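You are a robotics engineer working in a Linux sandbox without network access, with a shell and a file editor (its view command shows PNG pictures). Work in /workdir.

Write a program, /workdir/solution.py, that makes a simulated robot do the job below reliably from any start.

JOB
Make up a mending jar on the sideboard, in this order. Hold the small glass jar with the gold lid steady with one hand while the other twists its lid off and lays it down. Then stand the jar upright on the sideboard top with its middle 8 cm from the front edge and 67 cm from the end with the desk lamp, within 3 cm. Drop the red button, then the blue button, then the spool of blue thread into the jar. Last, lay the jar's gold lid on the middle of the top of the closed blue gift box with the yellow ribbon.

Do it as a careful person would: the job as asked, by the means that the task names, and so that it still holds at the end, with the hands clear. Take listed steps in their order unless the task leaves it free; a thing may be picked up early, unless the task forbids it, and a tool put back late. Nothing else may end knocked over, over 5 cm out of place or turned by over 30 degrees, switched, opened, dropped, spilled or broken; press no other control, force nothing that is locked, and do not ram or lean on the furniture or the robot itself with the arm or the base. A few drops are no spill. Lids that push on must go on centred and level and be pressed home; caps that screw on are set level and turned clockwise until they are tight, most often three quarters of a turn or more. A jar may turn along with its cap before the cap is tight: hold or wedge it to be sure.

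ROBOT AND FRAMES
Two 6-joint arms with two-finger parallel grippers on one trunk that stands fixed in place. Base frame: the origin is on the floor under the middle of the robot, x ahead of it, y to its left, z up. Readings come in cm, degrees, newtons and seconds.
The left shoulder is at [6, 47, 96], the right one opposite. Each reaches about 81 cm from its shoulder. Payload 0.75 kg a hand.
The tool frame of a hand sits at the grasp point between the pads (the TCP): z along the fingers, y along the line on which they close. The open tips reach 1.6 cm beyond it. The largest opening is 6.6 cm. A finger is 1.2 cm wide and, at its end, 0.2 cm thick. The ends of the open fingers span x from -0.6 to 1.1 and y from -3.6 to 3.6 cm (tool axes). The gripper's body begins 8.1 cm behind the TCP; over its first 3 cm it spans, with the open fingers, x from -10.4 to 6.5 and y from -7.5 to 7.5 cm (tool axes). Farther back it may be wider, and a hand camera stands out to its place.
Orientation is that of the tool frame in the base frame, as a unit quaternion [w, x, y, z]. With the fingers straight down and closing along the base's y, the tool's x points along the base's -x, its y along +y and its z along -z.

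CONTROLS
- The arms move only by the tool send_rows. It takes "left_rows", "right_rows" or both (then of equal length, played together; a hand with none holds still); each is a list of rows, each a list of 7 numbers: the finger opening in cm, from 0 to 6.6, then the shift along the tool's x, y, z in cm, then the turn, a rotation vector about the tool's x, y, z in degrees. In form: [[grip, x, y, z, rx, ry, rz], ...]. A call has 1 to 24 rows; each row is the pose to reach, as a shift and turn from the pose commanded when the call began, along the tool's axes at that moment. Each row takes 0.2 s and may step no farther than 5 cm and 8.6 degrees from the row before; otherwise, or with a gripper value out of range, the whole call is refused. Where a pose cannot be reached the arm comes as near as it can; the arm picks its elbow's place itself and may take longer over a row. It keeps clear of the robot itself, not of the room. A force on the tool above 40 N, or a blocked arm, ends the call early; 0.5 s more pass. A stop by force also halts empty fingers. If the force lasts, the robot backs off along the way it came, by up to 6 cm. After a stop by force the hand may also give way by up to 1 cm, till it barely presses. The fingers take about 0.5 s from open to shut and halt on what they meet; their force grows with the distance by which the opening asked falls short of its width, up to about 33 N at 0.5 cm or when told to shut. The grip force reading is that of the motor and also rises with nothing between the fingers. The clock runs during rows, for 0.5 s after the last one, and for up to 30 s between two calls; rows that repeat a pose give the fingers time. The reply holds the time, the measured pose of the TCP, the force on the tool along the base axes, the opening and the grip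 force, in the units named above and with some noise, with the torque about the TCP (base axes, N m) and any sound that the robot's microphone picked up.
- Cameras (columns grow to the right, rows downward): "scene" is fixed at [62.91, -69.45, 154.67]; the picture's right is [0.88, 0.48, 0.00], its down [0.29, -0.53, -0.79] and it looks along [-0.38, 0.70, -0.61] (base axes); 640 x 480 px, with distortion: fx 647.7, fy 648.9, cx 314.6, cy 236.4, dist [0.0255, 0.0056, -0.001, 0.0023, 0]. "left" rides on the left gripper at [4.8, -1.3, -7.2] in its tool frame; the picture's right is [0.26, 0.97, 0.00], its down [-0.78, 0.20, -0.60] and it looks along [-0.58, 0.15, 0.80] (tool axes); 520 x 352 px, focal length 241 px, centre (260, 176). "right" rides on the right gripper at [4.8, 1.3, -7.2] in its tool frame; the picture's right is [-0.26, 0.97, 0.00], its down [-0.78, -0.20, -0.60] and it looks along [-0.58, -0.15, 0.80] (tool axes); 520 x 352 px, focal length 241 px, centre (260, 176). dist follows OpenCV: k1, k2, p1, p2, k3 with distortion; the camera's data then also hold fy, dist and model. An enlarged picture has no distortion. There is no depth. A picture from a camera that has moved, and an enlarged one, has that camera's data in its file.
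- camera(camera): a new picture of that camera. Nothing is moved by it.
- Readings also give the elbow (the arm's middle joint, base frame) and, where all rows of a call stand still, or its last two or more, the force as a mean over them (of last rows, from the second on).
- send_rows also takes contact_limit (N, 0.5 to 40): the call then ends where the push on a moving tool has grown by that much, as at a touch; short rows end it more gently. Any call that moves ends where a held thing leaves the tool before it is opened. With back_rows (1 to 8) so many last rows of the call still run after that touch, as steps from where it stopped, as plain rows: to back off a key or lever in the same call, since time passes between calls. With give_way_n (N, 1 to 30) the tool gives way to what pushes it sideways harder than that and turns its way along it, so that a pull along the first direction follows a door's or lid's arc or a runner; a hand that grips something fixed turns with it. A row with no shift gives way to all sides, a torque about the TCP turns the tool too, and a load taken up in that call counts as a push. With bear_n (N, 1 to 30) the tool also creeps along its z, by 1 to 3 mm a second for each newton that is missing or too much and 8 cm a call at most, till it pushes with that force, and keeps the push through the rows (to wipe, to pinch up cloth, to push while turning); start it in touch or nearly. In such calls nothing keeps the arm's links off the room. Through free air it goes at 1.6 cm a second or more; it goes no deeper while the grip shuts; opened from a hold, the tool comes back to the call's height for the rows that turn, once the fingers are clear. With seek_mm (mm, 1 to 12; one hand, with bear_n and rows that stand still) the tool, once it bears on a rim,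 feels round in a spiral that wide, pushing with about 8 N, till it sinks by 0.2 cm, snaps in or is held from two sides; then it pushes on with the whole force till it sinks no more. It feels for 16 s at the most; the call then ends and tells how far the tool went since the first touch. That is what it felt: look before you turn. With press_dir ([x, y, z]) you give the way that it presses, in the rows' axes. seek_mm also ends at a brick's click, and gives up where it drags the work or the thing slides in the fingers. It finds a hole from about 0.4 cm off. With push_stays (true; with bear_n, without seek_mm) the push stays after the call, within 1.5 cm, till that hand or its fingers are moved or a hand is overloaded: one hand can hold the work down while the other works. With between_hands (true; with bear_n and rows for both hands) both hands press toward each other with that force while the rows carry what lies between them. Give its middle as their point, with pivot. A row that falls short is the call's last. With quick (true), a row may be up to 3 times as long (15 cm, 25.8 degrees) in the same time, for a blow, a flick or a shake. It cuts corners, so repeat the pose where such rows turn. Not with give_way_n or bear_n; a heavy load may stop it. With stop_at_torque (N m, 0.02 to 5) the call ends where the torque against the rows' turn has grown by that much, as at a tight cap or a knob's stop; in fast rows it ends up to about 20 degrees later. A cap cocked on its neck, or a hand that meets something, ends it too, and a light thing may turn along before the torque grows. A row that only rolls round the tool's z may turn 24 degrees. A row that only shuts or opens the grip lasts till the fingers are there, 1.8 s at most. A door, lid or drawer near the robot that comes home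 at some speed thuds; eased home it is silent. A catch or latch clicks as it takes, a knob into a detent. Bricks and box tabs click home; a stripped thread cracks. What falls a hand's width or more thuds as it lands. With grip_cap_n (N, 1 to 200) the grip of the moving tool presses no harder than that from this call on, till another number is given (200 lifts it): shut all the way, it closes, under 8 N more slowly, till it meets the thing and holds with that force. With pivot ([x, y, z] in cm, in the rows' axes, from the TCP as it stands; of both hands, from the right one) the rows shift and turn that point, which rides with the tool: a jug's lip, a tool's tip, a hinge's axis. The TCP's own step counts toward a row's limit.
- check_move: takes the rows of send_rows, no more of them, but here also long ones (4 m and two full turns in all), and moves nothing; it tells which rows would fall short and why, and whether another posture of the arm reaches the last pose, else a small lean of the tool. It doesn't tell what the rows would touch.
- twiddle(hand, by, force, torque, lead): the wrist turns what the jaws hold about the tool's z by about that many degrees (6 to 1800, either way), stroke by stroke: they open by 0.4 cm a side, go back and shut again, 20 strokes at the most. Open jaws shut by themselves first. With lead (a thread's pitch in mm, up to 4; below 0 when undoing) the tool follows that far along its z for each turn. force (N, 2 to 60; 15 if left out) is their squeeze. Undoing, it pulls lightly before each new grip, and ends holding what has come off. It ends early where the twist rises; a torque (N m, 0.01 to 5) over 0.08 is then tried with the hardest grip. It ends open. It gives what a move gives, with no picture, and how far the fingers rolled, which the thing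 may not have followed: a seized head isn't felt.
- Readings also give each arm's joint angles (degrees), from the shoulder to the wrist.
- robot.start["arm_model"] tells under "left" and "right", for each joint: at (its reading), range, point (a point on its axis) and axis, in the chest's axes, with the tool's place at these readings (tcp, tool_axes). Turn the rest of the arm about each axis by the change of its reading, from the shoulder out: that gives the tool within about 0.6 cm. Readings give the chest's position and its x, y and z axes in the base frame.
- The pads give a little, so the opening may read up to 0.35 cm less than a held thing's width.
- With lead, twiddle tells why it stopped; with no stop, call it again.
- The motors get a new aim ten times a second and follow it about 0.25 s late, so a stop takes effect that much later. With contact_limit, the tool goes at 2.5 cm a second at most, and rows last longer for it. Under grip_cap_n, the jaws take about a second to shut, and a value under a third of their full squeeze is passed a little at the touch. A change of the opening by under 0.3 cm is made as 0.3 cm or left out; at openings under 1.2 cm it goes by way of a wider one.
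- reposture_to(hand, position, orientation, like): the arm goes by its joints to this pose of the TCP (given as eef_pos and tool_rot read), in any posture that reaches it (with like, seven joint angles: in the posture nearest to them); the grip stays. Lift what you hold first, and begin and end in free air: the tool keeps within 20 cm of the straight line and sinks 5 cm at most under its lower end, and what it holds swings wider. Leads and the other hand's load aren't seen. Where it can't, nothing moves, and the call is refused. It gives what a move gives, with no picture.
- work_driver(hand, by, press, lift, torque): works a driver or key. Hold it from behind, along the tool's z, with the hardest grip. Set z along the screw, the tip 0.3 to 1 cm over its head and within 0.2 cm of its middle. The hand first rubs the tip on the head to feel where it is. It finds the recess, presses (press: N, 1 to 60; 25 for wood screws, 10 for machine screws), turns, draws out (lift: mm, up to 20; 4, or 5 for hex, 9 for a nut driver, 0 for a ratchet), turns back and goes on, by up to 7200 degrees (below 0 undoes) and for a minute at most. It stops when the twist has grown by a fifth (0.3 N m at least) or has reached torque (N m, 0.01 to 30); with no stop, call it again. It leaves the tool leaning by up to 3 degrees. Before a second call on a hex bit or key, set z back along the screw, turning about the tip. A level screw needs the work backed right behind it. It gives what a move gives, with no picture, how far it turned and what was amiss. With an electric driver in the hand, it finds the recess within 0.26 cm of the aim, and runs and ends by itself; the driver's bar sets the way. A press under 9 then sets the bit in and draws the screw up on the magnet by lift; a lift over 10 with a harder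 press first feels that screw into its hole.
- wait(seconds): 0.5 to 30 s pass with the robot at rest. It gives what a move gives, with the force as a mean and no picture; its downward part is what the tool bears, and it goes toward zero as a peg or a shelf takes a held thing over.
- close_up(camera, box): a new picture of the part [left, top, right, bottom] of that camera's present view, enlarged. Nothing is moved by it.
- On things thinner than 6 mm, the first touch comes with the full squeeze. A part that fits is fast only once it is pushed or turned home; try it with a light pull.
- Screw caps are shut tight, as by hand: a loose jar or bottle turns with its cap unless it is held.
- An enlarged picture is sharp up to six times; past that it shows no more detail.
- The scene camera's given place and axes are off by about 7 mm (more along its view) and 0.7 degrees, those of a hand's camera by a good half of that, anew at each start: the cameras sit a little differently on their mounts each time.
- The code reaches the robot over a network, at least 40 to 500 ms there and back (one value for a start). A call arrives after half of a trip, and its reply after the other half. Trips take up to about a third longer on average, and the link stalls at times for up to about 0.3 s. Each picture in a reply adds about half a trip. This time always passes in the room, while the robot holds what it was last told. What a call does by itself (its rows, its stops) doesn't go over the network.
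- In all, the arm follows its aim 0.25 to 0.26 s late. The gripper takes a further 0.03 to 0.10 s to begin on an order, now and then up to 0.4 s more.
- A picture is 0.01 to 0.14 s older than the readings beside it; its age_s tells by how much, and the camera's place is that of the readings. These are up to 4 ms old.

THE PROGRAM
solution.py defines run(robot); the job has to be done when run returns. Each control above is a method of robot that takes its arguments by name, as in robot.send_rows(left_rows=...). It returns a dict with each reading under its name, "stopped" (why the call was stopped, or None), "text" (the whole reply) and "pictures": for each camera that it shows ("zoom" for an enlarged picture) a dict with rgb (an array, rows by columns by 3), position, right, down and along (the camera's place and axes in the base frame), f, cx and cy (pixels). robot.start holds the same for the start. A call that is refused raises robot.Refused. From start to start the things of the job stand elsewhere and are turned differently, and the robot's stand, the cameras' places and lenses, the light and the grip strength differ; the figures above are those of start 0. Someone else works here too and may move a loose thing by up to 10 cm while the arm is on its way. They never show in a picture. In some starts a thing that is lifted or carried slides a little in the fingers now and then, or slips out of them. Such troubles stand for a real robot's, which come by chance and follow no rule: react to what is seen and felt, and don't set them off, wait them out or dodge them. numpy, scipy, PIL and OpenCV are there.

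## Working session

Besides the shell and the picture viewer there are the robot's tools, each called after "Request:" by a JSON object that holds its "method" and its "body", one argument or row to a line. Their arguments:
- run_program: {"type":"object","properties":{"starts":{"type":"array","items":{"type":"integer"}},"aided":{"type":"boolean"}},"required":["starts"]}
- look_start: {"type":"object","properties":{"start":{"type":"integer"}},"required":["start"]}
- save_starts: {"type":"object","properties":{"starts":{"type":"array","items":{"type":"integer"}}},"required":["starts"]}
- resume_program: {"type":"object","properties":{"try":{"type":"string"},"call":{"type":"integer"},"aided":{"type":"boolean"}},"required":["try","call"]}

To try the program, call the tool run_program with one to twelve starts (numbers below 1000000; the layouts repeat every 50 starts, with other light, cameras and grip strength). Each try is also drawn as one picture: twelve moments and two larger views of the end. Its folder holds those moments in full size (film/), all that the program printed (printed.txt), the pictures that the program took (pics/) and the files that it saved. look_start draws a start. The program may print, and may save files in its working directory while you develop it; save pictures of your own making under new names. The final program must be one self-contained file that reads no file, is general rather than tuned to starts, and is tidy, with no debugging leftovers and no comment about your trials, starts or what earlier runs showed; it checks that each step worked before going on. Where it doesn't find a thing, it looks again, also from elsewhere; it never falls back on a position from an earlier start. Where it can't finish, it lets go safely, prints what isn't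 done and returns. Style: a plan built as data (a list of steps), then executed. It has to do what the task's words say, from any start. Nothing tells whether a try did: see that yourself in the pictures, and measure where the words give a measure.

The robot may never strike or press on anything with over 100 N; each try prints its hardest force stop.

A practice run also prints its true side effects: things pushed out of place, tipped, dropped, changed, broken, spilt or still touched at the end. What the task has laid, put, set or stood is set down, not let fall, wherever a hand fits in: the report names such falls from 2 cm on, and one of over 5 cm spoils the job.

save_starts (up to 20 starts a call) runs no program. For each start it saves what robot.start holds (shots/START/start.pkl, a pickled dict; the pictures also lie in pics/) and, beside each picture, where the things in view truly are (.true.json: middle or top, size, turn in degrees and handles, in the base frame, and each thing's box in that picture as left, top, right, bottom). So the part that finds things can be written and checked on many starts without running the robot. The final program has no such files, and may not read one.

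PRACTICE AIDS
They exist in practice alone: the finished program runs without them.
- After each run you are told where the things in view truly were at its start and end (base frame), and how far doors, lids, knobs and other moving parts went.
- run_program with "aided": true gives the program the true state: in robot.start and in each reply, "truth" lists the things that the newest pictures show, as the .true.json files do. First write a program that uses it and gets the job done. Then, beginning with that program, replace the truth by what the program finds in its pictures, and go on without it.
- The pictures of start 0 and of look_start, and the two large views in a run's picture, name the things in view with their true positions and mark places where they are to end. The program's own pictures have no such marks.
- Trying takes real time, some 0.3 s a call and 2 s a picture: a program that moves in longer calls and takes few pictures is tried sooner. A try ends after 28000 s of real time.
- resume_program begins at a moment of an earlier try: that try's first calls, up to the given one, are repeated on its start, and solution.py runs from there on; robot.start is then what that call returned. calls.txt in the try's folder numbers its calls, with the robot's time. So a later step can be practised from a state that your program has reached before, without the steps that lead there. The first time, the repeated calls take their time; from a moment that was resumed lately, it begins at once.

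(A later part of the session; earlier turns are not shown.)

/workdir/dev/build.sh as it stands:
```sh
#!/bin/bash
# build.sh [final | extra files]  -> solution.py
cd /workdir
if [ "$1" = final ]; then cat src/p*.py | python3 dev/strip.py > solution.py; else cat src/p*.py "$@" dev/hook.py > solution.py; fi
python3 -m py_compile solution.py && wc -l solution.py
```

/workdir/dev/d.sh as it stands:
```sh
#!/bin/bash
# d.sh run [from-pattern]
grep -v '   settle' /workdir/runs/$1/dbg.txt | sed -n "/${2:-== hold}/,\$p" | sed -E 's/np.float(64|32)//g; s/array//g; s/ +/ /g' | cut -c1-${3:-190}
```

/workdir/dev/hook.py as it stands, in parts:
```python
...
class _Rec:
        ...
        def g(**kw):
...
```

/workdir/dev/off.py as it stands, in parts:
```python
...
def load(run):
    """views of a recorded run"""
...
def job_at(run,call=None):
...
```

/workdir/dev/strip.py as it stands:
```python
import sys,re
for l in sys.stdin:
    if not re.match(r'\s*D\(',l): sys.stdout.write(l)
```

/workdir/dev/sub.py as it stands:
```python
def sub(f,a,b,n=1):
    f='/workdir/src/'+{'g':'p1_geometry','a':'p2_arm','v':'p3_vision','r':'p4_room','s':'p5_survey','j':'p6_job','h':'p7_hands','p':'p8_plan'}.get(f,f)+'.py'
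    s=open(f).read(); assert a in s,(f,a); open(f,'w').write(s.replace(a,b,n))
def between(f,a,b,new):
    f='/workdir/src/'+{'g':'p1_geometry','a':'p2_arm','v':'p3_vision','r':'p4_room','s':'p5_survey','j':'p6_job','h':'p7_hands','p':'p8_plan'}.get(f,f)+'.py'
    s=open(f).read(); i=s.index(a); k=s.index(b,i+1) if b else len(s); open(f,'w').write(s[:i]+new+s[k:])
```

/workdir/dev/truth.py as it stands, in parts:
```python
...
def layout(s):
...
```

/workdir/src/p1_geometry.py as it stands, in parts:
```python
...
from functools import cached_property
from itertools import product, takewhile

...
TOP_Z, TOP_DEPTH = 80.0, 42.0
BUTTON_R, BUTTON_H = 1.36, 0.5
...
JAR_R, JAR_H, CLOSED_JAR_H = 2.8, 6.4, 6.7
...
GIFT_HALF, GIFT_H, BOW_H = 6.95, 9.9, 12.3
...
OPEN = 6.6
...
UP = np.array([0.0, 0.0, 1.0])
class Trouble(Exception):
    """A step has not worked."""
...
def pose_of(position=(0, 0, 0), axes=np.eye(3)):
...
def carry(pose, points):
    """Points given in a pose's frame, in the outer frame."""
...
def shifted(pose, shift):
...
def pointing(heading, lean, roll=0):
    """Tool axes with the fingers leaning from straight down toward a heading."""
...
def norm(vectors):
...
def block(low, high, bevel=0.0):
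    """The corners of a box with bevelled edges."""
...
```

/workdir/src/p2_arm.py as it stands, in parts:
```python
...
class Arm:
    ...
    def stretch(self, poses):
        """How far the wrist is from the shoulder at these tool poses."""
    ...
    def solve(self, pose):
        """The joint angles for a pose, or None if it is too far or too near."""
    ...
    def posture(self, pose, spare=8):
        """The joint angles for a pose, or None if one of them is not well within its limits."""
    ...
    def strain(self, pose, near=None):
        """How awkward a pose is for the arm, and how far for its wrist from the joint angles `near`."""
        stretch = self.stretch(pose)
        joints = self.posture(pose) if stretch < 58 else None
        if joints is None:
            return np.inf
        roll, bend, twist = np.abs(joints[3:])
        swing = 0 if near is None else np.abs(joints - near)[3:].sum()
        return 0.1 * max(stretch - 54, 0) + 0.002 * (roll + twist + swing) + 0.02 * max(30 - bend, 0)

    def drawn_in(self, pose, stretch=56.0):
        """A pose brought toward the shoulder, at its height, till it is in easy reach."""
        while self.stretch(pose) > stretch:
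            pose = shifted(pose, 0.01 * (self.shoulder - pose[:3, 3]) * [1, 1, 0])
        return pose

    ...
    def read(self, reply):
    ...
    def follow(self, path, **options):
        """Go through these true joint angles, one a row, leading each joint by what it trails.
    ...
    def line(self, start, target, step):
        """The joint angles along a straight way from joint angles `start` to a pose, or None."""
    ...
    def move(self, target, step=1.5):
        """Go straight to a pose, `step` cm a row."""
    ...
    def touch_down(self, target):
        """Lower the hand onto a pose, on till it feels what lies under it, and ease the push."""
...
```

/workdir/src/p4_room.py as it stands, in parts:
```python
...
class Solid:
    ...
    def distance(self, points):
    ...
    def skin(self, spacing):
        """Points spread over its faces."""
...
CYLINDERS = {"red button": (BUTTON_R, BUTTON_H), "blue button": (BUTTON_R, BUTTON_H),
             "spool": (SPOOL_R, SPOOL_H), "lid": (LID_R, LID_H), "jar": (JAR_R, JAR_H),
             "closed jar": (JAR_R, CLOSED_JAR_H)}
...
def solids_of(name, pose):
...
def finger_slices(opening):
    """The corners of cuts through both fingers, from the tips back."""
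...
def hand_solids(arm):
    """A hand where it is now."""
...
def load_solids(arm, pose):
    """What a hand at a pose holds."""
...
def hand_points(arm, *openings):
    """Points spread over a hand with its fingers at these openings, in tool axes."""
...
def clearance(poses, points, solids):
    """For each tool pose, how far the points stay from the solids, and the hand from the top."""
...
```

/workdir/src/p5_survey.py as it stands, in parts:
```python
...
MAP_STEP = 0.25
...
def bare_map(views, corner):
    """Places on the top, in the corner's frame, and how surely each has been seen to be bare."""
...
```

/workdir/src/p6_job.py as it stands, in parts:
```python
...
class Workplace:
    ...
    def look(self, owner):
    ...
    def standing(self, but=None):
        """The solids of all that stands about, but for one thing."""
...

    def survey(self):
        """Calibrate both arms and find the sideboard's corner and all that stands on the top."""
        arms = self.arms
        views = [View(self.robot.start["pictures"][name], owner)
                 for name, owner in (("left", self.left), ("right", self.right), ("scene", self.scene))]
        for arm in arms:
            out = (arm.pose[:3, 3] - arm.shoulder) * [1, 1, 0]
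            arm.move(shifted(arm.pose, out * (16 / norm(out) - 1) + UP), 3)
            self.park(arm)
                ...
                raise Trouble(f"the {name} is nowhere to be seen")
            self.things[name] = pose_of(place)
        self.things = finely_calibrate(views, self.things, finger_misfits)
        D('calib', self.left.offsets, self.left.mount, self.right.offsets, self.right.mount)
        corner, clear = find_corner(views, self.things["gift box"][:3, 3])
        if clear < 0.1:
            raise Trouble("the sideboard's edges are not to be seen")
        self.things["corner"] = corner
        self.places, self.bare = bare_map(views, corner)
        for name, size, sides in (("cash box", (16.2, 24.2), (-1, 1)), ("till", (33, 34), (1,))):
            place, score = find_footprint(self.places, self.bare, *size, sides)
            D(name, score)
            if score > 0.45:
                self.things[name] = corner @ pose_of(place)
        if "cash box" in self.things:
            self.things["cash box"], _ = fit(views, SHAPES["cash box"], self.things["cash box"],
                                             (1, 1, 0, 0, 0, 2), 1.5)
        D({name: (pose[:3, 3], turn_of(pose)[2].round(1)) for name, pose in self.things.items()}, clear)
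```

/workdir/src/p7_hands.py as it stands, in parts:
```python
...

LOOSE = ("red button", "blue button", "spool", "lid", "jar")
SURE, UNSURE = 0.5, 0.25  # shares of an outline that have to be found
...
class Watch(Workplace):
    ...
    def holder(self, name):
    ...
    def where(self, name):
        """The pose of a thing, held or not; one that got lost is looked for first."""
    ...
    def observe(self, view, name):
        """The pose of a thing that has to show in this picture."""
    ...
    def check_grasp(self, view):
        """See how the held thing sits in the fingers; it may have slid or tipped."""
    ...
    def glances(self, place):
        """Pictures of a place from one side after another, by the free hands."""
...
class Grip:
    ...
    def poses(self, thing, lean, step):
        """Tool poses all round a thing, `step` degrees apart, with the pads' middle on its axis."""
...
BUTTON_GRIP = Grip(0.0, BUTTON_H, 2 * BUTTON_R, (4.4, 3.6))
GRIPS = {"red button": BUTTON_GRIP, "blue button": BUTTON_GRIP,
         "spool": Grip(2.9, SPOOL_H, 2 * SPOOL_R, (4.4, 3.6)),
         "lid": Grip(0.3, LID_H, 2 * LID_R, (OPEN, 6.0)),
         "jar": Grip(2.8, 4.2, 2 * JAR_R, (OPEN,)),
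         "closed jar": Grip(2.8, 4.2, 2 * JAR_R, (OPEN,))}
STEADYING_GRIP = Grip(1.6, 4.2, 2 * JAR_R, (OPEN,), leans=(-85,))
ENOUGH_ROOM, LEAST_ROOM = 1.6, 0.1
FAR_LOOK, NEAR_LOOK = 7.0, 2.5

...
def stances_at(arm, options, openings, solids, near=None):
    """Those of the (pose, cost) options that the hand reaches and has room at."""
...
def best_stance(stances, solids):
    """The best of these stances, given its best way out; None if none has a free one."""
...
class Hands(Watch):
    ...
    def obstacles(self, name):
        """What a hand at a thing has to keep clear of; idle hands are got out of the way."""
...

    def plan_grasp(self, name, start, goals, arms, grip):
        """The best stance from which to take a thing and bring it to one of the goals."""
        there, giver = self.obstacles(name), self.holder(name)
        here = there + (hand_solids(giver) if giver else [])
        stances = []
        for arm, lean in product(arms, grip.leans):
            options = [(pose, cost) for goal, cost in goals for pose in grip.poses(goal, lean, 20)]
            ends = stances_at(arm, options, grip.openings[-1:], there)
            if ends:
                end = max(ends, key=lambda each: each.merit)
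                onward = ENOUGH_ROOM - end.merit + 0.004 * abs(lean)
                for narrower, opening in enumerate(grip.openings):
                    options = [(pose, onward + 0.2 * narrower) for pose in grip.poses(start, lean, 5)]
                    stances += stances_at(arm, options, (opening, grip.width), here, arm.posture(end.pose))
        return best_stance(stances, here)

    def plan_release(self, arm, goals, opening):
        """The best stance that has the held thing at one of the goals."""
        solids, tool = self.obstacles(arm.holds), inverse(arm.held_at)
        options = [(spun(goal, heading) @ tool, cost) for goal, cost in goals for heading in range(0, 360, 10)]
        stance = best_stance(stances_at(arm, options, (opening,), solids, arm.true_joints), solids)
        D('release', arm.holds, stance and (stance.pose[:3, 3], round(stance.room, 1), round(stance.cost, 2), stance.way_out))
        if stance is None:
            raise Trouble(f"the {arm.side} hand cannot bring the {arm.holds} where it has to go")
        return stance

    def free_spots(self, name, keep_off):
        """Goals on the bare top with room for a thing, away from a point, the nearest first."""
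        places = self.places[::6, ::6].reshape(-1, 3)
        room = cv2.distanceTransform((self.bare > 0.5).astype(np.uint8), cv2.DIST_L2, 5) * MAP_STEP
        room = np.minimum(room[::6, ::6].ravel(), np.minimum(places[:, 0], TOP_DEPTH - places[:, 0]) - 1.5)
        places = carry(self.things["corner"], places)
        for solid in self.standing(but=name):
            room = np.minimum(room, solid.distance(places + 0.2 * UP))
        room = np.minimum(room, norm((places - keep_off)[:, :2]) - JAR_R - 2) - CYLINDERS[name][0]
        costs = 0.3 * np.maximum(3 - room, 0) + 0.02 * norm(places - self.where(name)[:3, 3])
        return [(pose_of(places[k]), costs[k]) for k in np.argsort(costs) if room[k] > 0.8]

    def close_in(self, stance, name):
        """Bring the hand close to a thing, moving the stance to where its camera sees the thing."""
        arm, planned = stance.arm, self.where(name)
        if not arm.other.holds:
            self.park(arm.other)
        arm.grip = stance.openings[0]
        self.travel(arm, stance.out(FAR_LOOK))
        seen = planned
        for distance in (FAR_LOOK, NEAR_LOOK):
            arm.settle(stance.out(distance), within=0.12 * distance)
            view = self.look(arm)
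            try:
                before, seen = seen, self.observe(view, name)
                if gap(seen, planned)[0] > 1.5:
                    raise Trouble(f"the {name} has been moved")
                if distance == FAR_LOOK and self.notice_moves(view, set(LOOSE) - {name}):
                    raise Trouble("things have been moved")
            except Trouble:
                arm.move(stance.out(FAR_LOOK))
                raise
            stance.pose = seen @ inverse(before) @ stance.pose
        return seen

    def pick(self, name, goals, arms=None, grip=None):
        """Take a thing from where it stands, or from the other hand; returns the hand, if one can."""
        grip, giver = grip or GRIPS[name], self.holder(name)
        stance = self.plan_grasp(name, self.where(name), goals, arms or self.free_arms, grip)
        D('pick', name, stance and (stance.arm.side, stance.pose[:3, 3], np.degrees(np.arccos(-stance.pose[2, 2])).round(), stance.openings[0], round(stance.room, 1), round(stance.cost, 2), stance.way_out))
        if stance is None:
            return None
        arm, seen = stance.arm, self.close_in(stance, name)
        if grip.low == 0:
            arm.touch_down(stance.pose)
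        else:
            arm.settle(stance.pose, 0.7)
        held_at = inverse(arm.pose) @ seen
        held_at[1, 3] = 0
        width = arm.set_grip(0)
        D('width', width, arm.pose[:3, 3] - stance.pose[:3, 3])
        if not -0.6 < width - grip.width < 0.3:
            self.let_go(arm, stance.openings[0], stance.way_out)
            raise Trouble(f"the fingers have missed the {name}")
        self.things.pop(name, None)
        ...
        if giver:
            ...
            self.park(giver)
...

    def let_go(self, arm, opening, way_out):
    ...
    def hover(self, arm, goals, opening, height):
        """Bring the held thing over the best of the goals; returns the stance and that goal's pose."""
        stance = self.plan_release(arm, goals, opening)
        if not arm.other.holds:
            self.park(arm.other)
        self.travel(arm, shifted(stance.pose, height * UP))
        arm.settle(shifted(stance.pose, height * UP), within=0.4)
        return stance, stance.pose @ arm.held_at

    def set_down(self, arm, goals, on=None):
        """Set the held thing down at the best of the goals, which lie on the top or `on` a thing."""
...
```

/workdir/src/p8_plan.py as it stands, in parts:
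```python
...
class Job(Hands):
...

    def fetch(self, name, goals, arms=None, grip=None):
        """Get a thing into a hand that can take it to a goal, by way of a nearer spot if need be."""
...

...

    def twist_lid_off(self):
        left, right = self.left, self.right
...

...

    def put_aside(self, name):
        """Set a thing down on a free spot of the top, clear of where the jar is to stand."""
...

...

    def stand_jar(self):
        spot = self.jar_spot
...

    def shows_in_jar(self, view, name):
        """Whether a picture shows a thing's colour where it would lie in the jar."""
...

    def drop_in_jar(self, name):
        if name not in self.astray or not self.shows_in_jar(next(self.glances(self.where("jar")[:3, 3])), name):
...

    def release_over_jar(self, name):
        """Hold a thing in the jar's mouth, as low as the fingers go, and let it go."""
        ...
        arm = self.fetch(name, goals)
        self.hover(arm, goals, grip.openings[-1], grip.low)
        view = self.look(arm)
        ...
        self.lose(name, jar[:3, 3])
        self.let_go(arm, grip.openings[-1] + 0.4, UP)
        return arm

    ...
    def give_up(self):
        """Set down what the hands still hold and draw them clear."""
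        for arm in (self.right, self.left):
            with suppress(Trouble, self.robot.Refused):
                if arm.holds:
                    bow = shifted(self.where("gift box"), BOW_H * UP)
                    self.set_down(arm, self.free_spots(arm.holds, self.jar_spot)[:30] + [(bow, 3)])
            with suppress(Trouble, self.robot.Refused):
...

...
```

```bash
cd /workdir; cat > dev/plot.py <<'E'
# top view map of a job: plot(job, marks) -> image
def plot(job,marks=(),k=9):
    x0,x1,y0,y1=20,70,-45,40
    im=np.full(((x1-x0)*k,(y1-y0)*k,3),255,np.uint8)
    px=lambda p:(int((y1-p[1])*k),int((x1-p[0])*k))
    P=carry(job.things['corner'],job.places.reshape(-1,3))
    for p,b in zip(P[::1],job.bare.ravel()[::1]):
        if b>0.5: cv2.circle(im,px(p),2,(200,220,235),-1)
    sol=job.standing()
    for a in job.arms: sol=sol+hand_solids(a)+load_solids(a,a.pose)
    for s in sol:
        pts=s.skin(5) if s.round else carry(s.frame,block(s.low,s.high))
        cv2.polylines(im,[cv2.convexHull(np.array([px(p) for p in pts]))],True,(0,0,0),1)
    for p,c in marks: cv2.circle(im,px(p),3,c,-1)
    return im
E
cat > dev/t14.py <<'E'
exec(open('/workdir/dev/off.py').read());exec(open('/workdir/dev/plot.py').read())
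ims=[]
for r in ('019_start8','019_start27','019_start3','019_start0')[:3]:
    job=job_at(r)
    sp=job.free_spots('lid',job.jar_spot)
    ims.append(plot(job,[(g[:3,3],(0,0,255) if i<30 else (0,160,0)) for i,(g,c) in enumerate(sp)],6))
cv2.imwrite('/tmp/m.png',np.hstack(ims))
E
python3 dev/t14.py
```

```text
(no output)
```

View /tmp/m.png

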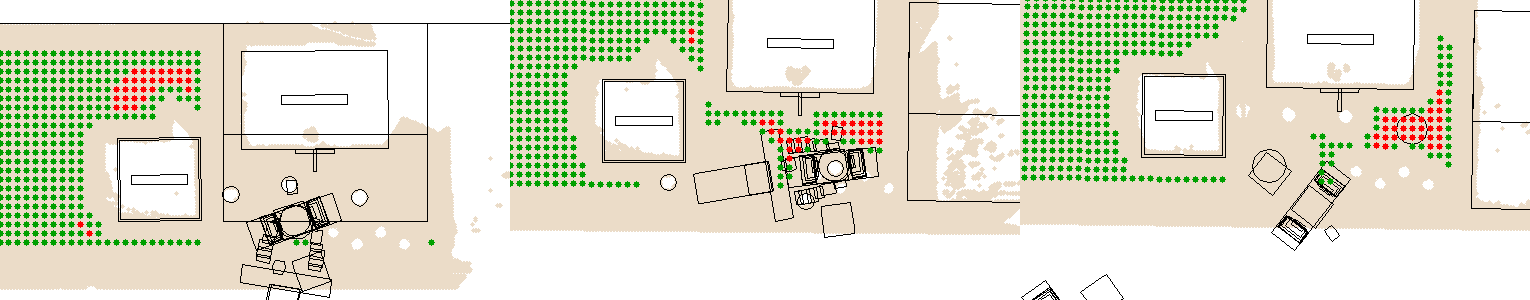

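```bash
cd /workdir; cat > dev/t15.py <<'E'
exec(open('/workdir/dev/off.py').read())
def D(*a): pass
job=job_at('019_start9',[s[1] for s in pickle.load(open('runs/019_start9/snaps.pkl','rb')) if s[0].startswith('drop the red')][0])
for a in job.arms: a.offsets[:]=0
def setup(J):
    J=np.r_[J,80.]
    job.things={'gift box':pose_of(J),'corner':pose_of(J+[-16.2,53,0]),'cash box':pose_of(J+[13.1,-26,0]),'till':pose_of(J+[3,-65,0]),'jar':pose_of(J+[-8,-14,0])}
    return J
O=[pointing(h,l,r) for l in range(0,61,10) for h in range(0,360,15 if l else 360) for r in range(0,360,15)]
tips=finger_slices(0)[:,0].reshape(-1,3)
def touch(P):
    opts=[]
    for R in O:
        t=tips@R.T; low=t[t[:,2]<t[:,2].min()+0.1].mean(0)
        opts.append((pose_of(P+[0,0,.5]-low,R),0))
    st=[s for a in job.arms for s in stances_at(a,opts,(0,),job.standing())]
    return max([s.room for s in st],default=0)
def pinch(P):
    g=BUTTON_GRIP
    opts=[(p,0) for l in g.leans for p in g.poses(pose_of(P),l,5)]
    st=[s for a in job.arms for s in stances_at(a,opts,(3.6,2.7),job.standing())]
    return max([s.room for s in st],default=0)
if __name__=='__main__':
  J=setup(eval(sys.argv[1]))
  for x in (15,13,11,9,7,4):
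    print(x,' '.join('   --    ' if (abs(y)<8.2 and x<8.2) else f'{pinch(J+[x,y,0]):.1f}/{touch(J+[x,y,0]):.1f}'+('* ' if norm((J+[x,y,0]-job.left.shoulder)[:2])>64.5 else '  ') for y in (8,4,1,-2,-4,-6,-9,-11.5)),flush=True)
E
(python3 dev/t15.py 40,8 > /tmp/a.txt & python3 dev/t15.py 45,13 > /tmp/b.txt; wait); cat /tmp/a.txt; echo; cat /tmp/b.txt
```

```text
15 3.4/4.0   2.0/3.4   1.5/3.0   1.0/1.5   1.0/1.5*  0.5/1.4*  0.0/1.1*  0.0/1.0* 
13 3.9/4.5   2.5/3.7   1.1/3.0   0.1/2.0   0.0/0.8   0.0/0.8*  0.0/0.8*  0.0/0.0* 
11 3.6/3.8   1.9/3.0   1.2/2.9   0.0/1.1   0.0/0.6   0.0/0.5   0.0/0.2*  0.0/0.0* 
9 2.6/2.4   0.3/1.9   0.1/1.3   0.0/1.2   0.0/0.0   0.0/0.0   0.0/0.1   0.0/0.0* 
7    --        --        --        --        --        --     0.1/0.5   0.0/0.3* 
4    --        --        --        --        --        --     0.8/0.8   0.2/1.0  

15 3.4/4.0   2.0/3.4   0.6/2.4   0.0/1.2*  0.0/1.1*  0.0/1.1*  0.0/0.7*  0.0/0.4* 
13 3.5/4.0   1.9/3.3   0.3/2.0   0.0/1.1   0.0/0.8   0.0/0.8*  0.0/0.0*  0.0/0.0* 
11 3.2/3.8   1.1/2.3   0.5/1.8   0.0/1.1   0.0/0.0   0.0/0.0   0.0/0.0*  0.0/0.0* 
9 2.2/2.4   0.0/1.6   0.0/0.7   0.0/0.3   0.0/0.0   0.0/0.0   0.0/0.0   0.0/0.0* 
7    --        --        --        --        --        --     0.0/0.0   0.0/0.0* 
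4    --        --        --        --        --        --     0.0/1.1   0.0/1.0  
```

```bash
cd /workdir; cat > dev/t16.py <<'E'
__name__='x';exec(open('/workdir/dev/t15.py').read())
from scipy.optimize import minimize
rng=np.random.default_rng(0)
def best(P,arm,w,off,smax=58.5):
    tips=finger_slices(w)[:,0].reshape(-1,3);pts=hand_points(arm,w);sol=job.standing()
    def pose(v):
        R=pointing(*v[:3]);t=tips@R.T;low=t[t[:,2]<t[:,2].min()+0.1].mean(0)
        o=np.array([v[3],v[4],0]);o=o*min(1,off/(norm(o)+1e-9))
        return pose_of(P+[0,0,.5]+o-low,R)
    def f(V):
        ps=np.array([pose(v) for v in V]);ok=np.array([s<smax and arm.posture(p,4) is not None for p,s in zip(ps,arm.stretch(ps))])
        r=np.full(len(V),-9.)
        if ok.any(): r[ok]=clearance(ps[ok],pts,sol)
        return r
    V=rng.uniform([-180,0,-180,-1,-1],[180,80,180,1,1],(5000,5));r=f(V)
    for s in (1,.5,.25,.1):
        top=V[np.argsort(-r)[:20]];N=np.repeat(top,30,0)+rng.normal(size=(600,5))*s*np.array([10,8,10,.4,.4]);V=np.r_[top,N];r=f(V)
    v=V[r.argmax()];p=pose(v)
    return f'{r.max():.1f} {v[:3].round()} s{arm.stretch(p):.0f}'
for s in eval(sys.argv[1]):
    L=layout(s);J=setup(L['J'][:2]);P=np.r_[L['red'][:2],80]
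    for w,off in ((0,0),(0,.8),(3,.8),(6.6,.8)):
        print(s,w,off,best(P,job.left,w,off),flush=True)
E
(python3 dev/t16.py 13,9 > /tmp/a.txt & python3 dev/t16.py 14,22 > /tmp/b.txt; wait); cat /tmp/a.txt /tmp/b.txt
```

```text
13 0 0 1.9 [-113.   41.   56.] s58
13 0 0.8 2.1 [-115.   43.   51.] s58
13 3 0.8 2.1 [-112.   48.   55.] s58
13 6.6 0.8 2.4 [-105.   46.   63.] s58
9 0 0 2.9 [-119.   38.   48.] s58
9 0 0.8 3.0 [-116.   38.   47.] s58
9 3 0.8 2.6 [-114.   43.   55.] s58
9 6.6 0.8 1.9 [-40.  10.  13.] s58
14 0 0 0.7 [-109.   49.   56.] s58
14 0 0.8 1.0 [-106.   49. -134.] s58
14 3 0.8 1.0 [-101.   54. -124.] s58
14 6.6 0.8 1.1 [ -96.   51. -118.] s58
22 0 0 3.0 [-121.   35.   49.] s58
22 0 0.8 3.1 [-121.   35.   47.] s58
22 3 0.8 3.1 [-119.   37.   53.] s58
22 6.6 0.8 2.0 [-104.   52.   33.] s57
```

```bash
cd /workdir; cat > /tmp/e.py <<'E'
import sys; sys.path.insert(0,'/workdir/dev')
from sub import *
sub('j','''        self.places, self.bare = bare_map(views, corner)
''','''        self.places, self.bare = bare_map(views, corner)
        self.map_known_things()
''')
sub('j','''                self.things[name] = corner @ pose_of(place)
''','''                self.things[name] = corner @ pose_of(place)
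                self.map_known_things()
''')
sub('j','''    def survey(self):''','''    def map_known_things(self):
        """Count the top as bare under what is known, so that the map shows only unknown things."""
        places = carry(self.things["corner"], self.places + 0.2 * UP)
        for name in set(self.things) - {"corner"}:
            self.bare[solids_of(name, self.things[name])[0].distance(places) < 1] = 1

    def survey(self):''')
sub('a','joints = self.posture(pose) if stretch < 58 else None','joints = self.posture(pose) if stretch < 58.5 else None')
between('h','    def free_spots(','    def close_in','''    def free_spots(self, name, keep_off, spacing=1.0):
        """Goals on the bare top with room for a thing, away from a point, the best first."""
        places = self.places[::4, ::4].reshape(-1, 3)
        room = cv2.distanceTransform((self.bare > 0.5).astype(np.uint8), cv2.DIST_L2, 5) * MAP_STEP
        room = np.minimum(room[::4, ::4].ravel(), np.minimum(places[:, 0], TOP_DEPTH - places[:, 0]) - 1.5)
        places = carry(self.things["corner"], places)
        for solid in self.standing(but=name):
            room = np.minimum(room, solid.distance(places + 0.2 * UP))
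        room = np.minimum(room, norm((places - keep_off)[:, :2]) - JAR_R - 2) - CYLINDERS[name][0]
        costs = 0.3 * np.maximum(3 - room, 0) + 0.02 * norm(places - self.where(name)[:3, 3])
        free, spots = room > 0.8, []
        for k in np.argsort(costs):
            if free[k]:
                spots.append((pose_of(places[k]), costs[k]))
                free &= norm(places - places[k]) > spacing
        return spots

    def plan_touch(self, name):
        """The best stance with the shut fingertips on top of a button."""
        solids, top = self.obstacles(name), self.where(name)[:3, 3] + BUTTON_H * UP
        tips, options = finger_slices(0)[:, 0].reshape(-1, 3), []
        for posture in product(range(0, 360, 6), range(5, 60, 5), range(0, 360, 12)):
            axes = pointing(*posture)
            placed = tips @ axes.T
            options.append((pose_of(top - placed[placed[:, 2].argmin()], axes), 0))
        return best_stance([stance for arm in self.free_arms
                            for stance in stances_at(arm, options, (0,), solids)], solids)

    def can_drag(self, stance, name, shift):
        """Whether a button, and the hand on it, have room all along a shift."""
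        solids, steps = self.obstacles(name), np.linspace(0.2, 1, 9)[:, None] * shift
        poses = [shifted(stance.pose, step) for step in steps]
        way = self.where(name)[:3, 3] + steps + BUTTON_H * UP
        return (all(stance.arm.strain(pose) < np.inf for pose in poses)
                and all(solid.distance(way).min() > BUTTON_R + 0.2 for solid in solids)
                and clearance(poses, hand_points(stance.arm, 0), solids).min() > min(stance.room, 1) - 0.2)

    def drag(self, stance, name, shift):
        """Slide a button over the top under the shut fingertips."""
        arm, seen = stance.arm, self.close_in(stance, name)
        arm.touch_down(stance.pose)
        pressed = shifted(arm.pose, -0.6 * UP)
        arm.follow(arm.line(arm.solve(pressed), shifted(pressed, shift), 0.5) or [])
        D('dragged', arm.pose[:3, 3] - pressed[:3, 3], shift)
        self.things[name] = shifted(seen, (arm.pose - pressed)[:3, 3] * [1, 1, 0])
        self.let_go(arm, 0, stance.way_out)
        self.observe(self.look(arm), name)

''')
sub('h','''    def pick(self, name, goals, arms=None, grip=None):
        """Take a thing from where it stands, or from the other hand; returns the hand, if one can."""
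        grip, giver = grip or GRIPS[name], self.holder(name)
        stance = self.plan_grasp(name, self.where(name), goals, arms or self.free_arms, grip)
        D('pick', name, stance and (stance.arm.side, stance.pose[:3, 3], np.degrees(np.arccos(-stance.pose[2, 2])).round(), stance.openings[0], round(stance.room, 1), round(stance.cost, 2), stance.way_out))
        if stance is None:
            return None
        arm, seen = stance.arm, self.close_in(stance, name)
        if grip.low == 0:''','''    def pick(self, stance, name):
        """Take a thing from where it stands, or from the other hand; returns the hand that has it."""
        D('pick', name, stance and (stance.arm.side, stance.pose[:3, 3], np.degrees(np.arccos(-stance.pose[2, 2])).round(), stance.openings[0], round(stance.room, 1), round(stance.cost, 2), stance.way_out))
        arm, giver, seen = stance.arm, self.holder(name), self.close_in(stance, name)
        if name in BUTTONS:''')
sub('h','width - grip.width < 0.3','width - stance.openings[-1] < 0.3')
sub('h','''LOOSE = ("red button", "blue button", "spool", "lid", "jar")''','''BUTTONS = ("red button", "blue button")
LOOSE = (*BUTTONS, "spool", "lid", "jar")''')
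sub('h','''    def plan_grasp(self, name, start, goals, arms, grip):
        """The best stance from which to take a thing and bring it to one of the goals."""
''','''    def plan_grasp(self, name, goals, arms, start=None, grip=None):
        """The best stance from which to take a thing and bring it to one of the goals, or None."""
        start, grip = self.where(name) if start is None else start, grip or GRIPS[name]
''')
between('h','''        stance = best_stance(stances_at(arm, options, (opening,), solids, arm.true_joints), solids)''','    def free_spots','''        return best_stance(stances_at(arm, options, (opening,), solids, arm.true_joints), solids)

''')
sub('h','''        """The best stance that has the held thing at one of the goals."""''','''        """The best stance that has the held thing at one of the goals, or None."""''')
sub('h','''        stance = self.plan_release(arm, goals, opening)
''','''        stance = self.plan_release(arm, goals, opening)
        D('release', arm.holds, stance and (stance.pose[:3, 3], round(stance.room, 1), round(stance.cost, 2), stance.way_out))
        if stance is None:
            raise Trouble(f"the {arm.side} hand cannot bring the {arm.holds} where it has to go")
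''')
between('p','    def fetch(','    def twist_lid_off','''    def fetch(self, name, goals, arms=None):
        """Get a thing into a hand that can take it to a goal, by way of a handier spot if need be."""
        if self.holder(name) in (arms or self.arms):
            return self.holder(name)
        arms = arms or self.free_arms
        stance = self.plan_grasp(name, goals, arms)
        room = stance.room if stance else -np.inf
        if not self.holder(name) and (name in BUTTONS and room < TIGHT and self.slide_clear(name, goals, room)
                                      or stance is None and self.relay(name, goals, arms)):
            stance = self.plan_grasp(name, goals, arms)
        if stance is None:
            raise Trouble(f"no hand can get at the {name}")
        return self.pick(stance, name)

    def handy_spots(self, name, goals, arms, spots):
        """Those of the spots from which one of these hands easily takes a thing to a goal."""
        for spot in islice(spots, 15):
            onward = self.plan_grasp(name, goals, arms, spot)
            if onward and onward.room > 2 * TIGHT:
                yield spot

    def slide_clear(self, name, goals, room):
        """Drag a button out of a place that leaves the open fingers only that much room."""
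        stance, start = self.plan_touch(name), self.where(name)[:3, 3]
        D('touch plan', stance and (stance.arm.side, stance.pose[:3, 2], stance.room, stance.cost), room)
        if stance and stance.room > room + TIGHT:
            spots = sorted((spot for spot, _ in self.free_spots(name, self.jar_spot, 2)),
                           key=lambda spot: norm(spot[:3, 3] - start))[:60]
            spots = (spot for spot in spots if self.can_drag(stance, name, spot[:3, 3] - start))
            for spot in self.handy_spots(name, goals, self.free_arms, spots):
                self.drag(stance, name, spot[:3, 3] - start)
                return True
        return False

    def relay(self, name, goals, arms):
        """Move a thing to a spot from which one of these hands can take it to a goal."""
        start = self.where(name)[:3, 3]
        spots = [spot for spot, _ in self.free_spots(name, self.jar_spot, 3)
                 if any(arm.covers(spot[:3, 3]) for arm in arms)
                 and any(arm.covers(spot[:3, 3]) and arm.covers(start) for arm in self.free_arms)]
        spots.sort(key=lambda spot: max(norm(spot[:3, 3] - arm.shoulder) for arm in self.arms))
        for spot in self.handy_spots(name, goals, arms, spots):
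            stance = self.plan_grasp(name, [(spot, 0)], self.free_arms)
            if stance:
                self.set_down(self.pick(stance, name), [(spot, 0)])
                return True
        return False

    def hold_jar(self):
        """Take the closed jar from the side and hold it where the other hand gets at its lid."""
        name, stations, left = "closed jar", self.stations(), self.left
        if not left.holds:
            stance = self.plan_grasp(name, stations, [left], grip=STEADYING_GRIP)
            if stance is None:
                self.hover(self.fetch(name, stations, [self.right]), stations, OPEN, 0)
                stance = self.plan_grasp(name, stations, [left], grip=STEADYING_GRIP)
            if stance is None:
                raise Trouble("the left hand cannot get at the jar")
            self.pick(stance, name)
        self.hover(left, stations, OPEN, 0)
        self.check_grasp(self.look(left))

''')
between('p','    def put_aside(','    def stand_jar','''    def spare_spots(self, name, arms):
        """Goals on the top within reach of one of these hands, clear of where the jar is to stand."""
        return [(spot, cost) for spot, cost in self.free_spots(name, self.jar_spot, 1.5)
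                if any(arm.covers(spot[:3, 3]) for arm in arms)][:60]

    def put_aside(self, name):
        arm = self.holder(name) or self.fetch(name, self.spare_spots(name, self.free_arms)[:6])
        self.set_down(arm, self.spare_spots(name, [arm]))

    def lay_lid_down(self):
        left, right = self.left, self.right
        if right.holds:
            stance = self.plan_release(right, self.spare_spots("lid", [right]), OPEN)
            if left.holds and (stance is None or stance.room < 2 * TIGHT):
                right.move(right.drawn_in(shifted(right.pose, 3 * UP), 57.5))
                asides = [(pose_of(self.jar_spot + (0, 2, height)), 0.05 * height) for height in range(11, 24, 2)]
                self.hover(left, asides, OPEN, 0)
            self.put_aside("lid")
        self.where("lid")

''')
sub('p','''        for arm in (self.right, self.left):
            with suppress(Trouble, self.robot.Refused):
                if arm.holds:
                    bow = shifted(self.where("gift box"), BOW_H * UP)
                    self.set_down(arm, self.free_spots(arm.holds, self.jar_spot)[:30] + [(bow, 3)])''','''        for arm in (self.right, self.left) * 2:
            with suppress(Trouble, self.robot.Refused):
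                if arm.holds:
                    bow = shifted(self.where("gift box"), BOW_H * UP)
                    self.set_down(arm, self.spare_spots(arm.holds, [arm]) + [(bow, 3)])''')
sub('a','''    def drawn_in(self''','''    def covers(self, place):
        """Whether a place on the top is near enough to work at."""
        return norm(place - self.shoulder) < 72

    def drawn_in(self''')
sub('h','ENOUGH_ROOM, LEAST_ROOM = 1.6, 0.1','ENOUGH_ROOM, TIGHT, LEAST_ROOM = 1.6, 0.4, 0.1')
sub('g','from itertools import product, takewhile','from itertools import islice, product, takewhile')
E
python3 /tmp/e.py; dev/build.sh; dev/d.sh 019_start9 '== lay the lid on' | head -24
```

```text
1815 solution.py
== lay the lid on the gift box 205
spot gift box [40.34 17.77 80. ] [ 0.06 -0. 0. ] 0.85 [([40.0, 18.0], 80.0, 0)]
pick lid ('right', ([ 38.41, -22.75, 81.85]), (56.0), 6.6, (0.9), (1.6), ([-0.28, 0.78, 0.56]))
travel left [ 16.32 32.26 114.01] 1 2.5 4.2 [ 55. -31. 103. 0. 108. -0.]
travel right [ 36.43 -17.3 85.76] 1 0.3 2.0 [ 61. 46. 75. -39. 100. 139.]
spot lid [ 38.55 -22.95 80. ] [0.05 0.04 0. ] 0.3 [([38.2, -22.9], 80.0, 0)]
spot jar [32.29 3.86 80. ] [0. 0. 0.] 0.0 [([32.1, 4.0], 80.0, 0)]
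spot lid [ 38.57 -22.75 80. ] [0.02 0.21 0. ] 0.23 [([38.2, -22.9], 80.0, 0)]
TROUBLE the lid is not where it was 216
== lay the lid on the gift box 216
spot gift box [40.33 17.74 80. ] [ 0.05 -0.03 0. ] 0.86 []
travel right [ 33.75 -24.62 104. ] 1 0.5 2.2 [39. -1. 94. -0. 86. 2.]
travel right [ 32.11 -36.77 104. ] 1 0.1 1.8 [ 9. -22. 118. 18. 75. -66.]
travel right [ 23.18 -21.47 104. ] 1 1.1 2.8 [ 68. -16. 113. -19. 75. 70.]
 guess lid 3.78 [ 38.57 -22.96 80. ] [0. 0. 1.] 3.1
 guess lid 2.4 [ 36.22 -22.51 82.57] [ 0.98 -0.22 0. ] 1.41
 guess lid 2.39 [ 36.22 -22.46 82.57] [ 0.97 -0.23 0. ] 1.44
 guess lid 2.29 [ 36.24 -22.46 82.57] [ 0.92 -0.38 0. ] 1.53
 guess lid 2.26 [ 36.19 -22.58 82.57] [ 0.99 -0.13 0. ] 1.56
 guess lid 2.2 [ 37.54 -25.06 82.57] [0.38 0.92 0. ] 1.01
recognise lid [ 38.57 -22.96 80. ] [0. 0. 1.] 3.1 [([38.2, -22.9], 80.0, 0)]
pick lid ('right', ([ 38.48, -22.72, 81.85]), (56.0), 6.6, (0.9), (1.6), ([-0.28, 0.78, 0.56]))
travel right [ 36.49 -17.26 85.76] 1 0.3 2.0 [ 61. 47. 74. -39. 101. 139.]
spot lid [ 38.5 -22.66 80. ] [-0.07 0.3 0. ] 0.57 [([38.2, -22.9], 80.0, 0)]
```

```bash
cd /workdir; grep -n camera runs/019_start9/calls.txt | awk -F'[ :]+' '$2>205' | head -12; ls runs/019_start9/pics | grep png | tail -14 | tr '\n' ' '; grep -n 'in jar' runs/019_start3/dbg.txt; ls runs/019_start3/pics | grep png | tr '\n' ' '
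```

```text
206:206 332.9 s camera
212:212 347.0 s camera
215:215 349.9 s camera
217:217 351.6 s camera
220:220 358.6 s camera
223:223 362.9 s camera
226:226 368.5 s camera
227:227 368.8 s camera
230:230 378.3 s camera
233:233 381.2 s camera
238:238 386.9 s camera
242:242 398.7 s camera
246_right.png 249_right.png 252_scene.png 255_right.png 258_right.png 261_right.png 262_scene.png 265_right.png 268_right.png 273_right.png 278_right.png 279_scene.png 289_right.png 292_scene.png 138:in jar red button 0.0
143:in jar red button 0.41
169:in jar blue button 0.2
206:in jar spool 0.23
211:in jar spool 0.93
000_left.png 000_right.png 000_scene.png 006_scene.png 010_left.png 013_left.png 017_left.png 021_left.png 025_left.png 030_right.png 034_right.png 037_right.png 041_right.png 044_right.png 052_left.png 056_left.png 066_left.png 070_left.png 077_right.png 081_right.png 095_right.png 100_right.png 109_right.png 114_right.png 117_right.png 128_right.png 132_right.png 145_right.png 148_right.png 152_right.png 167_right.png 170_right.png 186_right.png 190_right.png 193_right.png 196_right.png 204_right.png 207_right.png 218_right.png 221_right.png 225_right.png 229_right.png 233_right.png 241_right.png 245_right.png 256_right.png 259_right.png 260_scene.png 261_scene.png 262_scene.png 263_scene.png 264_scene.png 
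```

```bash
cd /workdir; python3 dev/mont.py /tmp/m.png 3 0.9 runs/019_start9/pics/{246,249}_right.png runs/019_start3/pics/{190,193,218,256}_right.png
```

```text
(no output)
```

View /tmp/m.png

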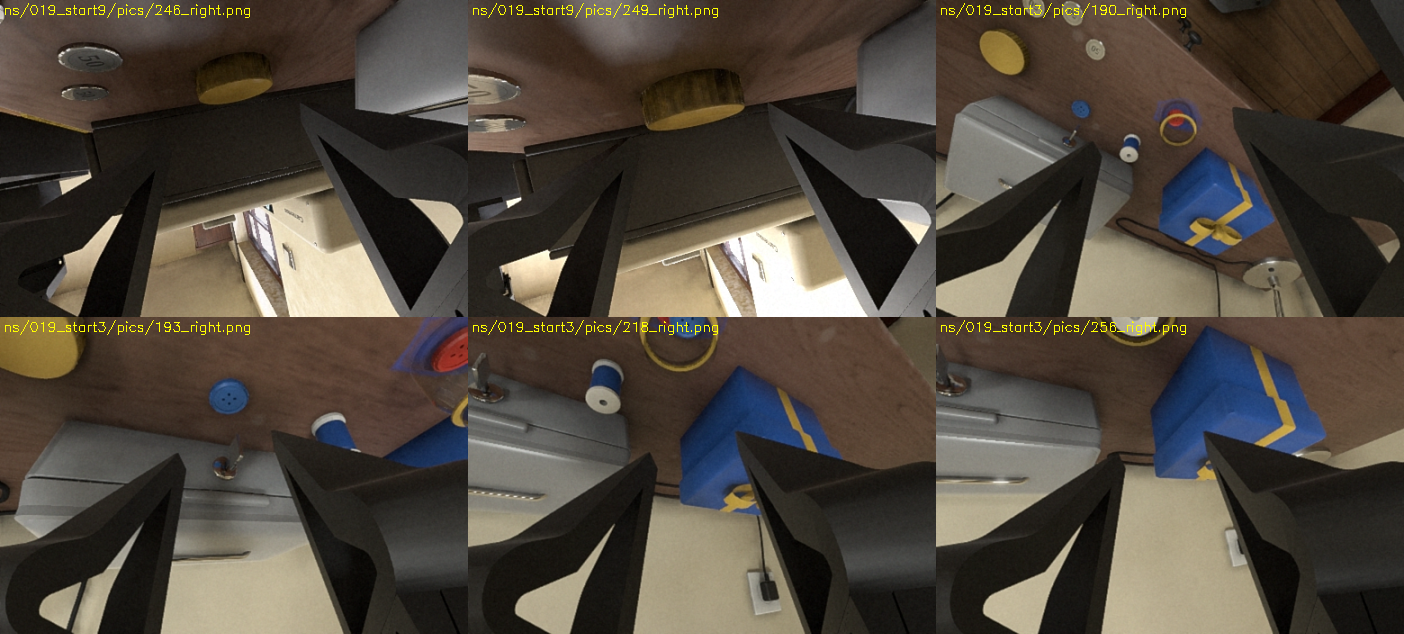

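```bash
cd /workdir; grep -h '^pick' runs/01[89]_*/dbg.txt | sed -E 's/np.float64//g; s/array\(\[[^]]*\]\)//g; s/[(),]//g; s/ +/ /g' | awk '{print $2,$(NF-4),$(NF-3),$(NF-2),$(NF-1),$NF}' | sort | awk '{printf "%s; ", $0}'; cat > /tmp/e.py <<'E'
import sys; sys.path.insert(0,'/workdir/dev')
from sub import *
between('p','    def fetch(','    def handy_spots','''    def fetch(self, name, goals, arms=None):
        """Get a thing into a hand that can take it to a goal, by way of a handier spot if need be."""
        if self.holder(name) in (arms or self.arms):
            return self.holder(name)
        arms = arms or self.free_arms
        stance = self.plan_grasp(name, goals, arms)
        room, cost = (stance.room, stance.cost) if stance else (-np.inf, np.inf)
        if (name in BUTTONS and room < TIGHT and self.slide_clear(name, goals, room)
                or name in self.things and cost > AWKWARD and self.relay(name, goals, arms, cost)):
            stance = self.plan_grasp(name, goals, arms)
        if stance is None:
            raise Trouble(f"no hand can get at the {name}")
        return self.pick(stance, name)

''')
sub('p','if onward and onward.room > 2 * TIGHT:','if onward and onward.room > 2 * TIGHT and onward.cost < AWKWARD:')
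sub('p','''    def relay(self, name, goals, arms):
        """Move a thing to a spot from which one of these hands can take it to a goal."""''','''    def relay(self, name, goals, arms, direct_cost):
        """Move a thing to a spot from which one of these hands can take it to a goal."""''')
sub('p','''            if stance:
                self.set_down(self.pick''','''            if stance and stance.cost < direct_cost - 0.3:
                self.set_down(self.pick''')
sub('h','FAR_LOOK, NEAR_LOOK = 7.0, 2.5','AWKWARD = 1.4  # a cost above which an easier way is looked for\nFAR_LOOK, NEAR_LOOK = 7.0, 2.5')
between('p','    def drop_in_jar','    def release_over_jar','''    def lies_in_jar(self, name, *views):
        """Whether a thing shows in the jar, in these pictures or in others taken from above."""
        views = chain(views, islice(self.glances(self.where("jar")[:3, 3]), 3))
        return any(self.shows_in_jar(view, name) for view in views)

    def drop_in_jar(self, name):
        if name not in self.astray or not self.lies_in_jar(name):
            arm = self.release_over_jar(name)
            if not self.lies_in_jar(name, self.look(arm)):
                raise Trouble(f"the {name} does not show in the jar")
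        self.stand_jar()
        del self.astray[name]

''')
sub('p','''        self.hover(arm, goals, grip.openings[-1], grip.low)''','''        stance, _ = self.hover(arm, goals, grip.openings[-1], grip.low)''')
sub('p','''grip.openings[-1] + 0.4, UP)''','''grip.openings[-1] + 0.4, stance.way_out)''')
sub('g','from itertools import islice','from itertools import chain, islice')
E
python3 /tmp/e.py; dev/build.sh
```

```text
blue 'right' 20.0 4.4 2.7 0.19; closed 'left' 85.0 6.6 1.5 1.51; jar 'right' 21.0 6.6 1.0 -0.74; red 'right' 20.0 4.4 1.7 0.28; spool 'right' 20.0 4.4 3.4 0.2; 1821 solution.pyawk: cmd. line:1: (FILENAME=- FNR=6) fatal: attempt to access field -1
```

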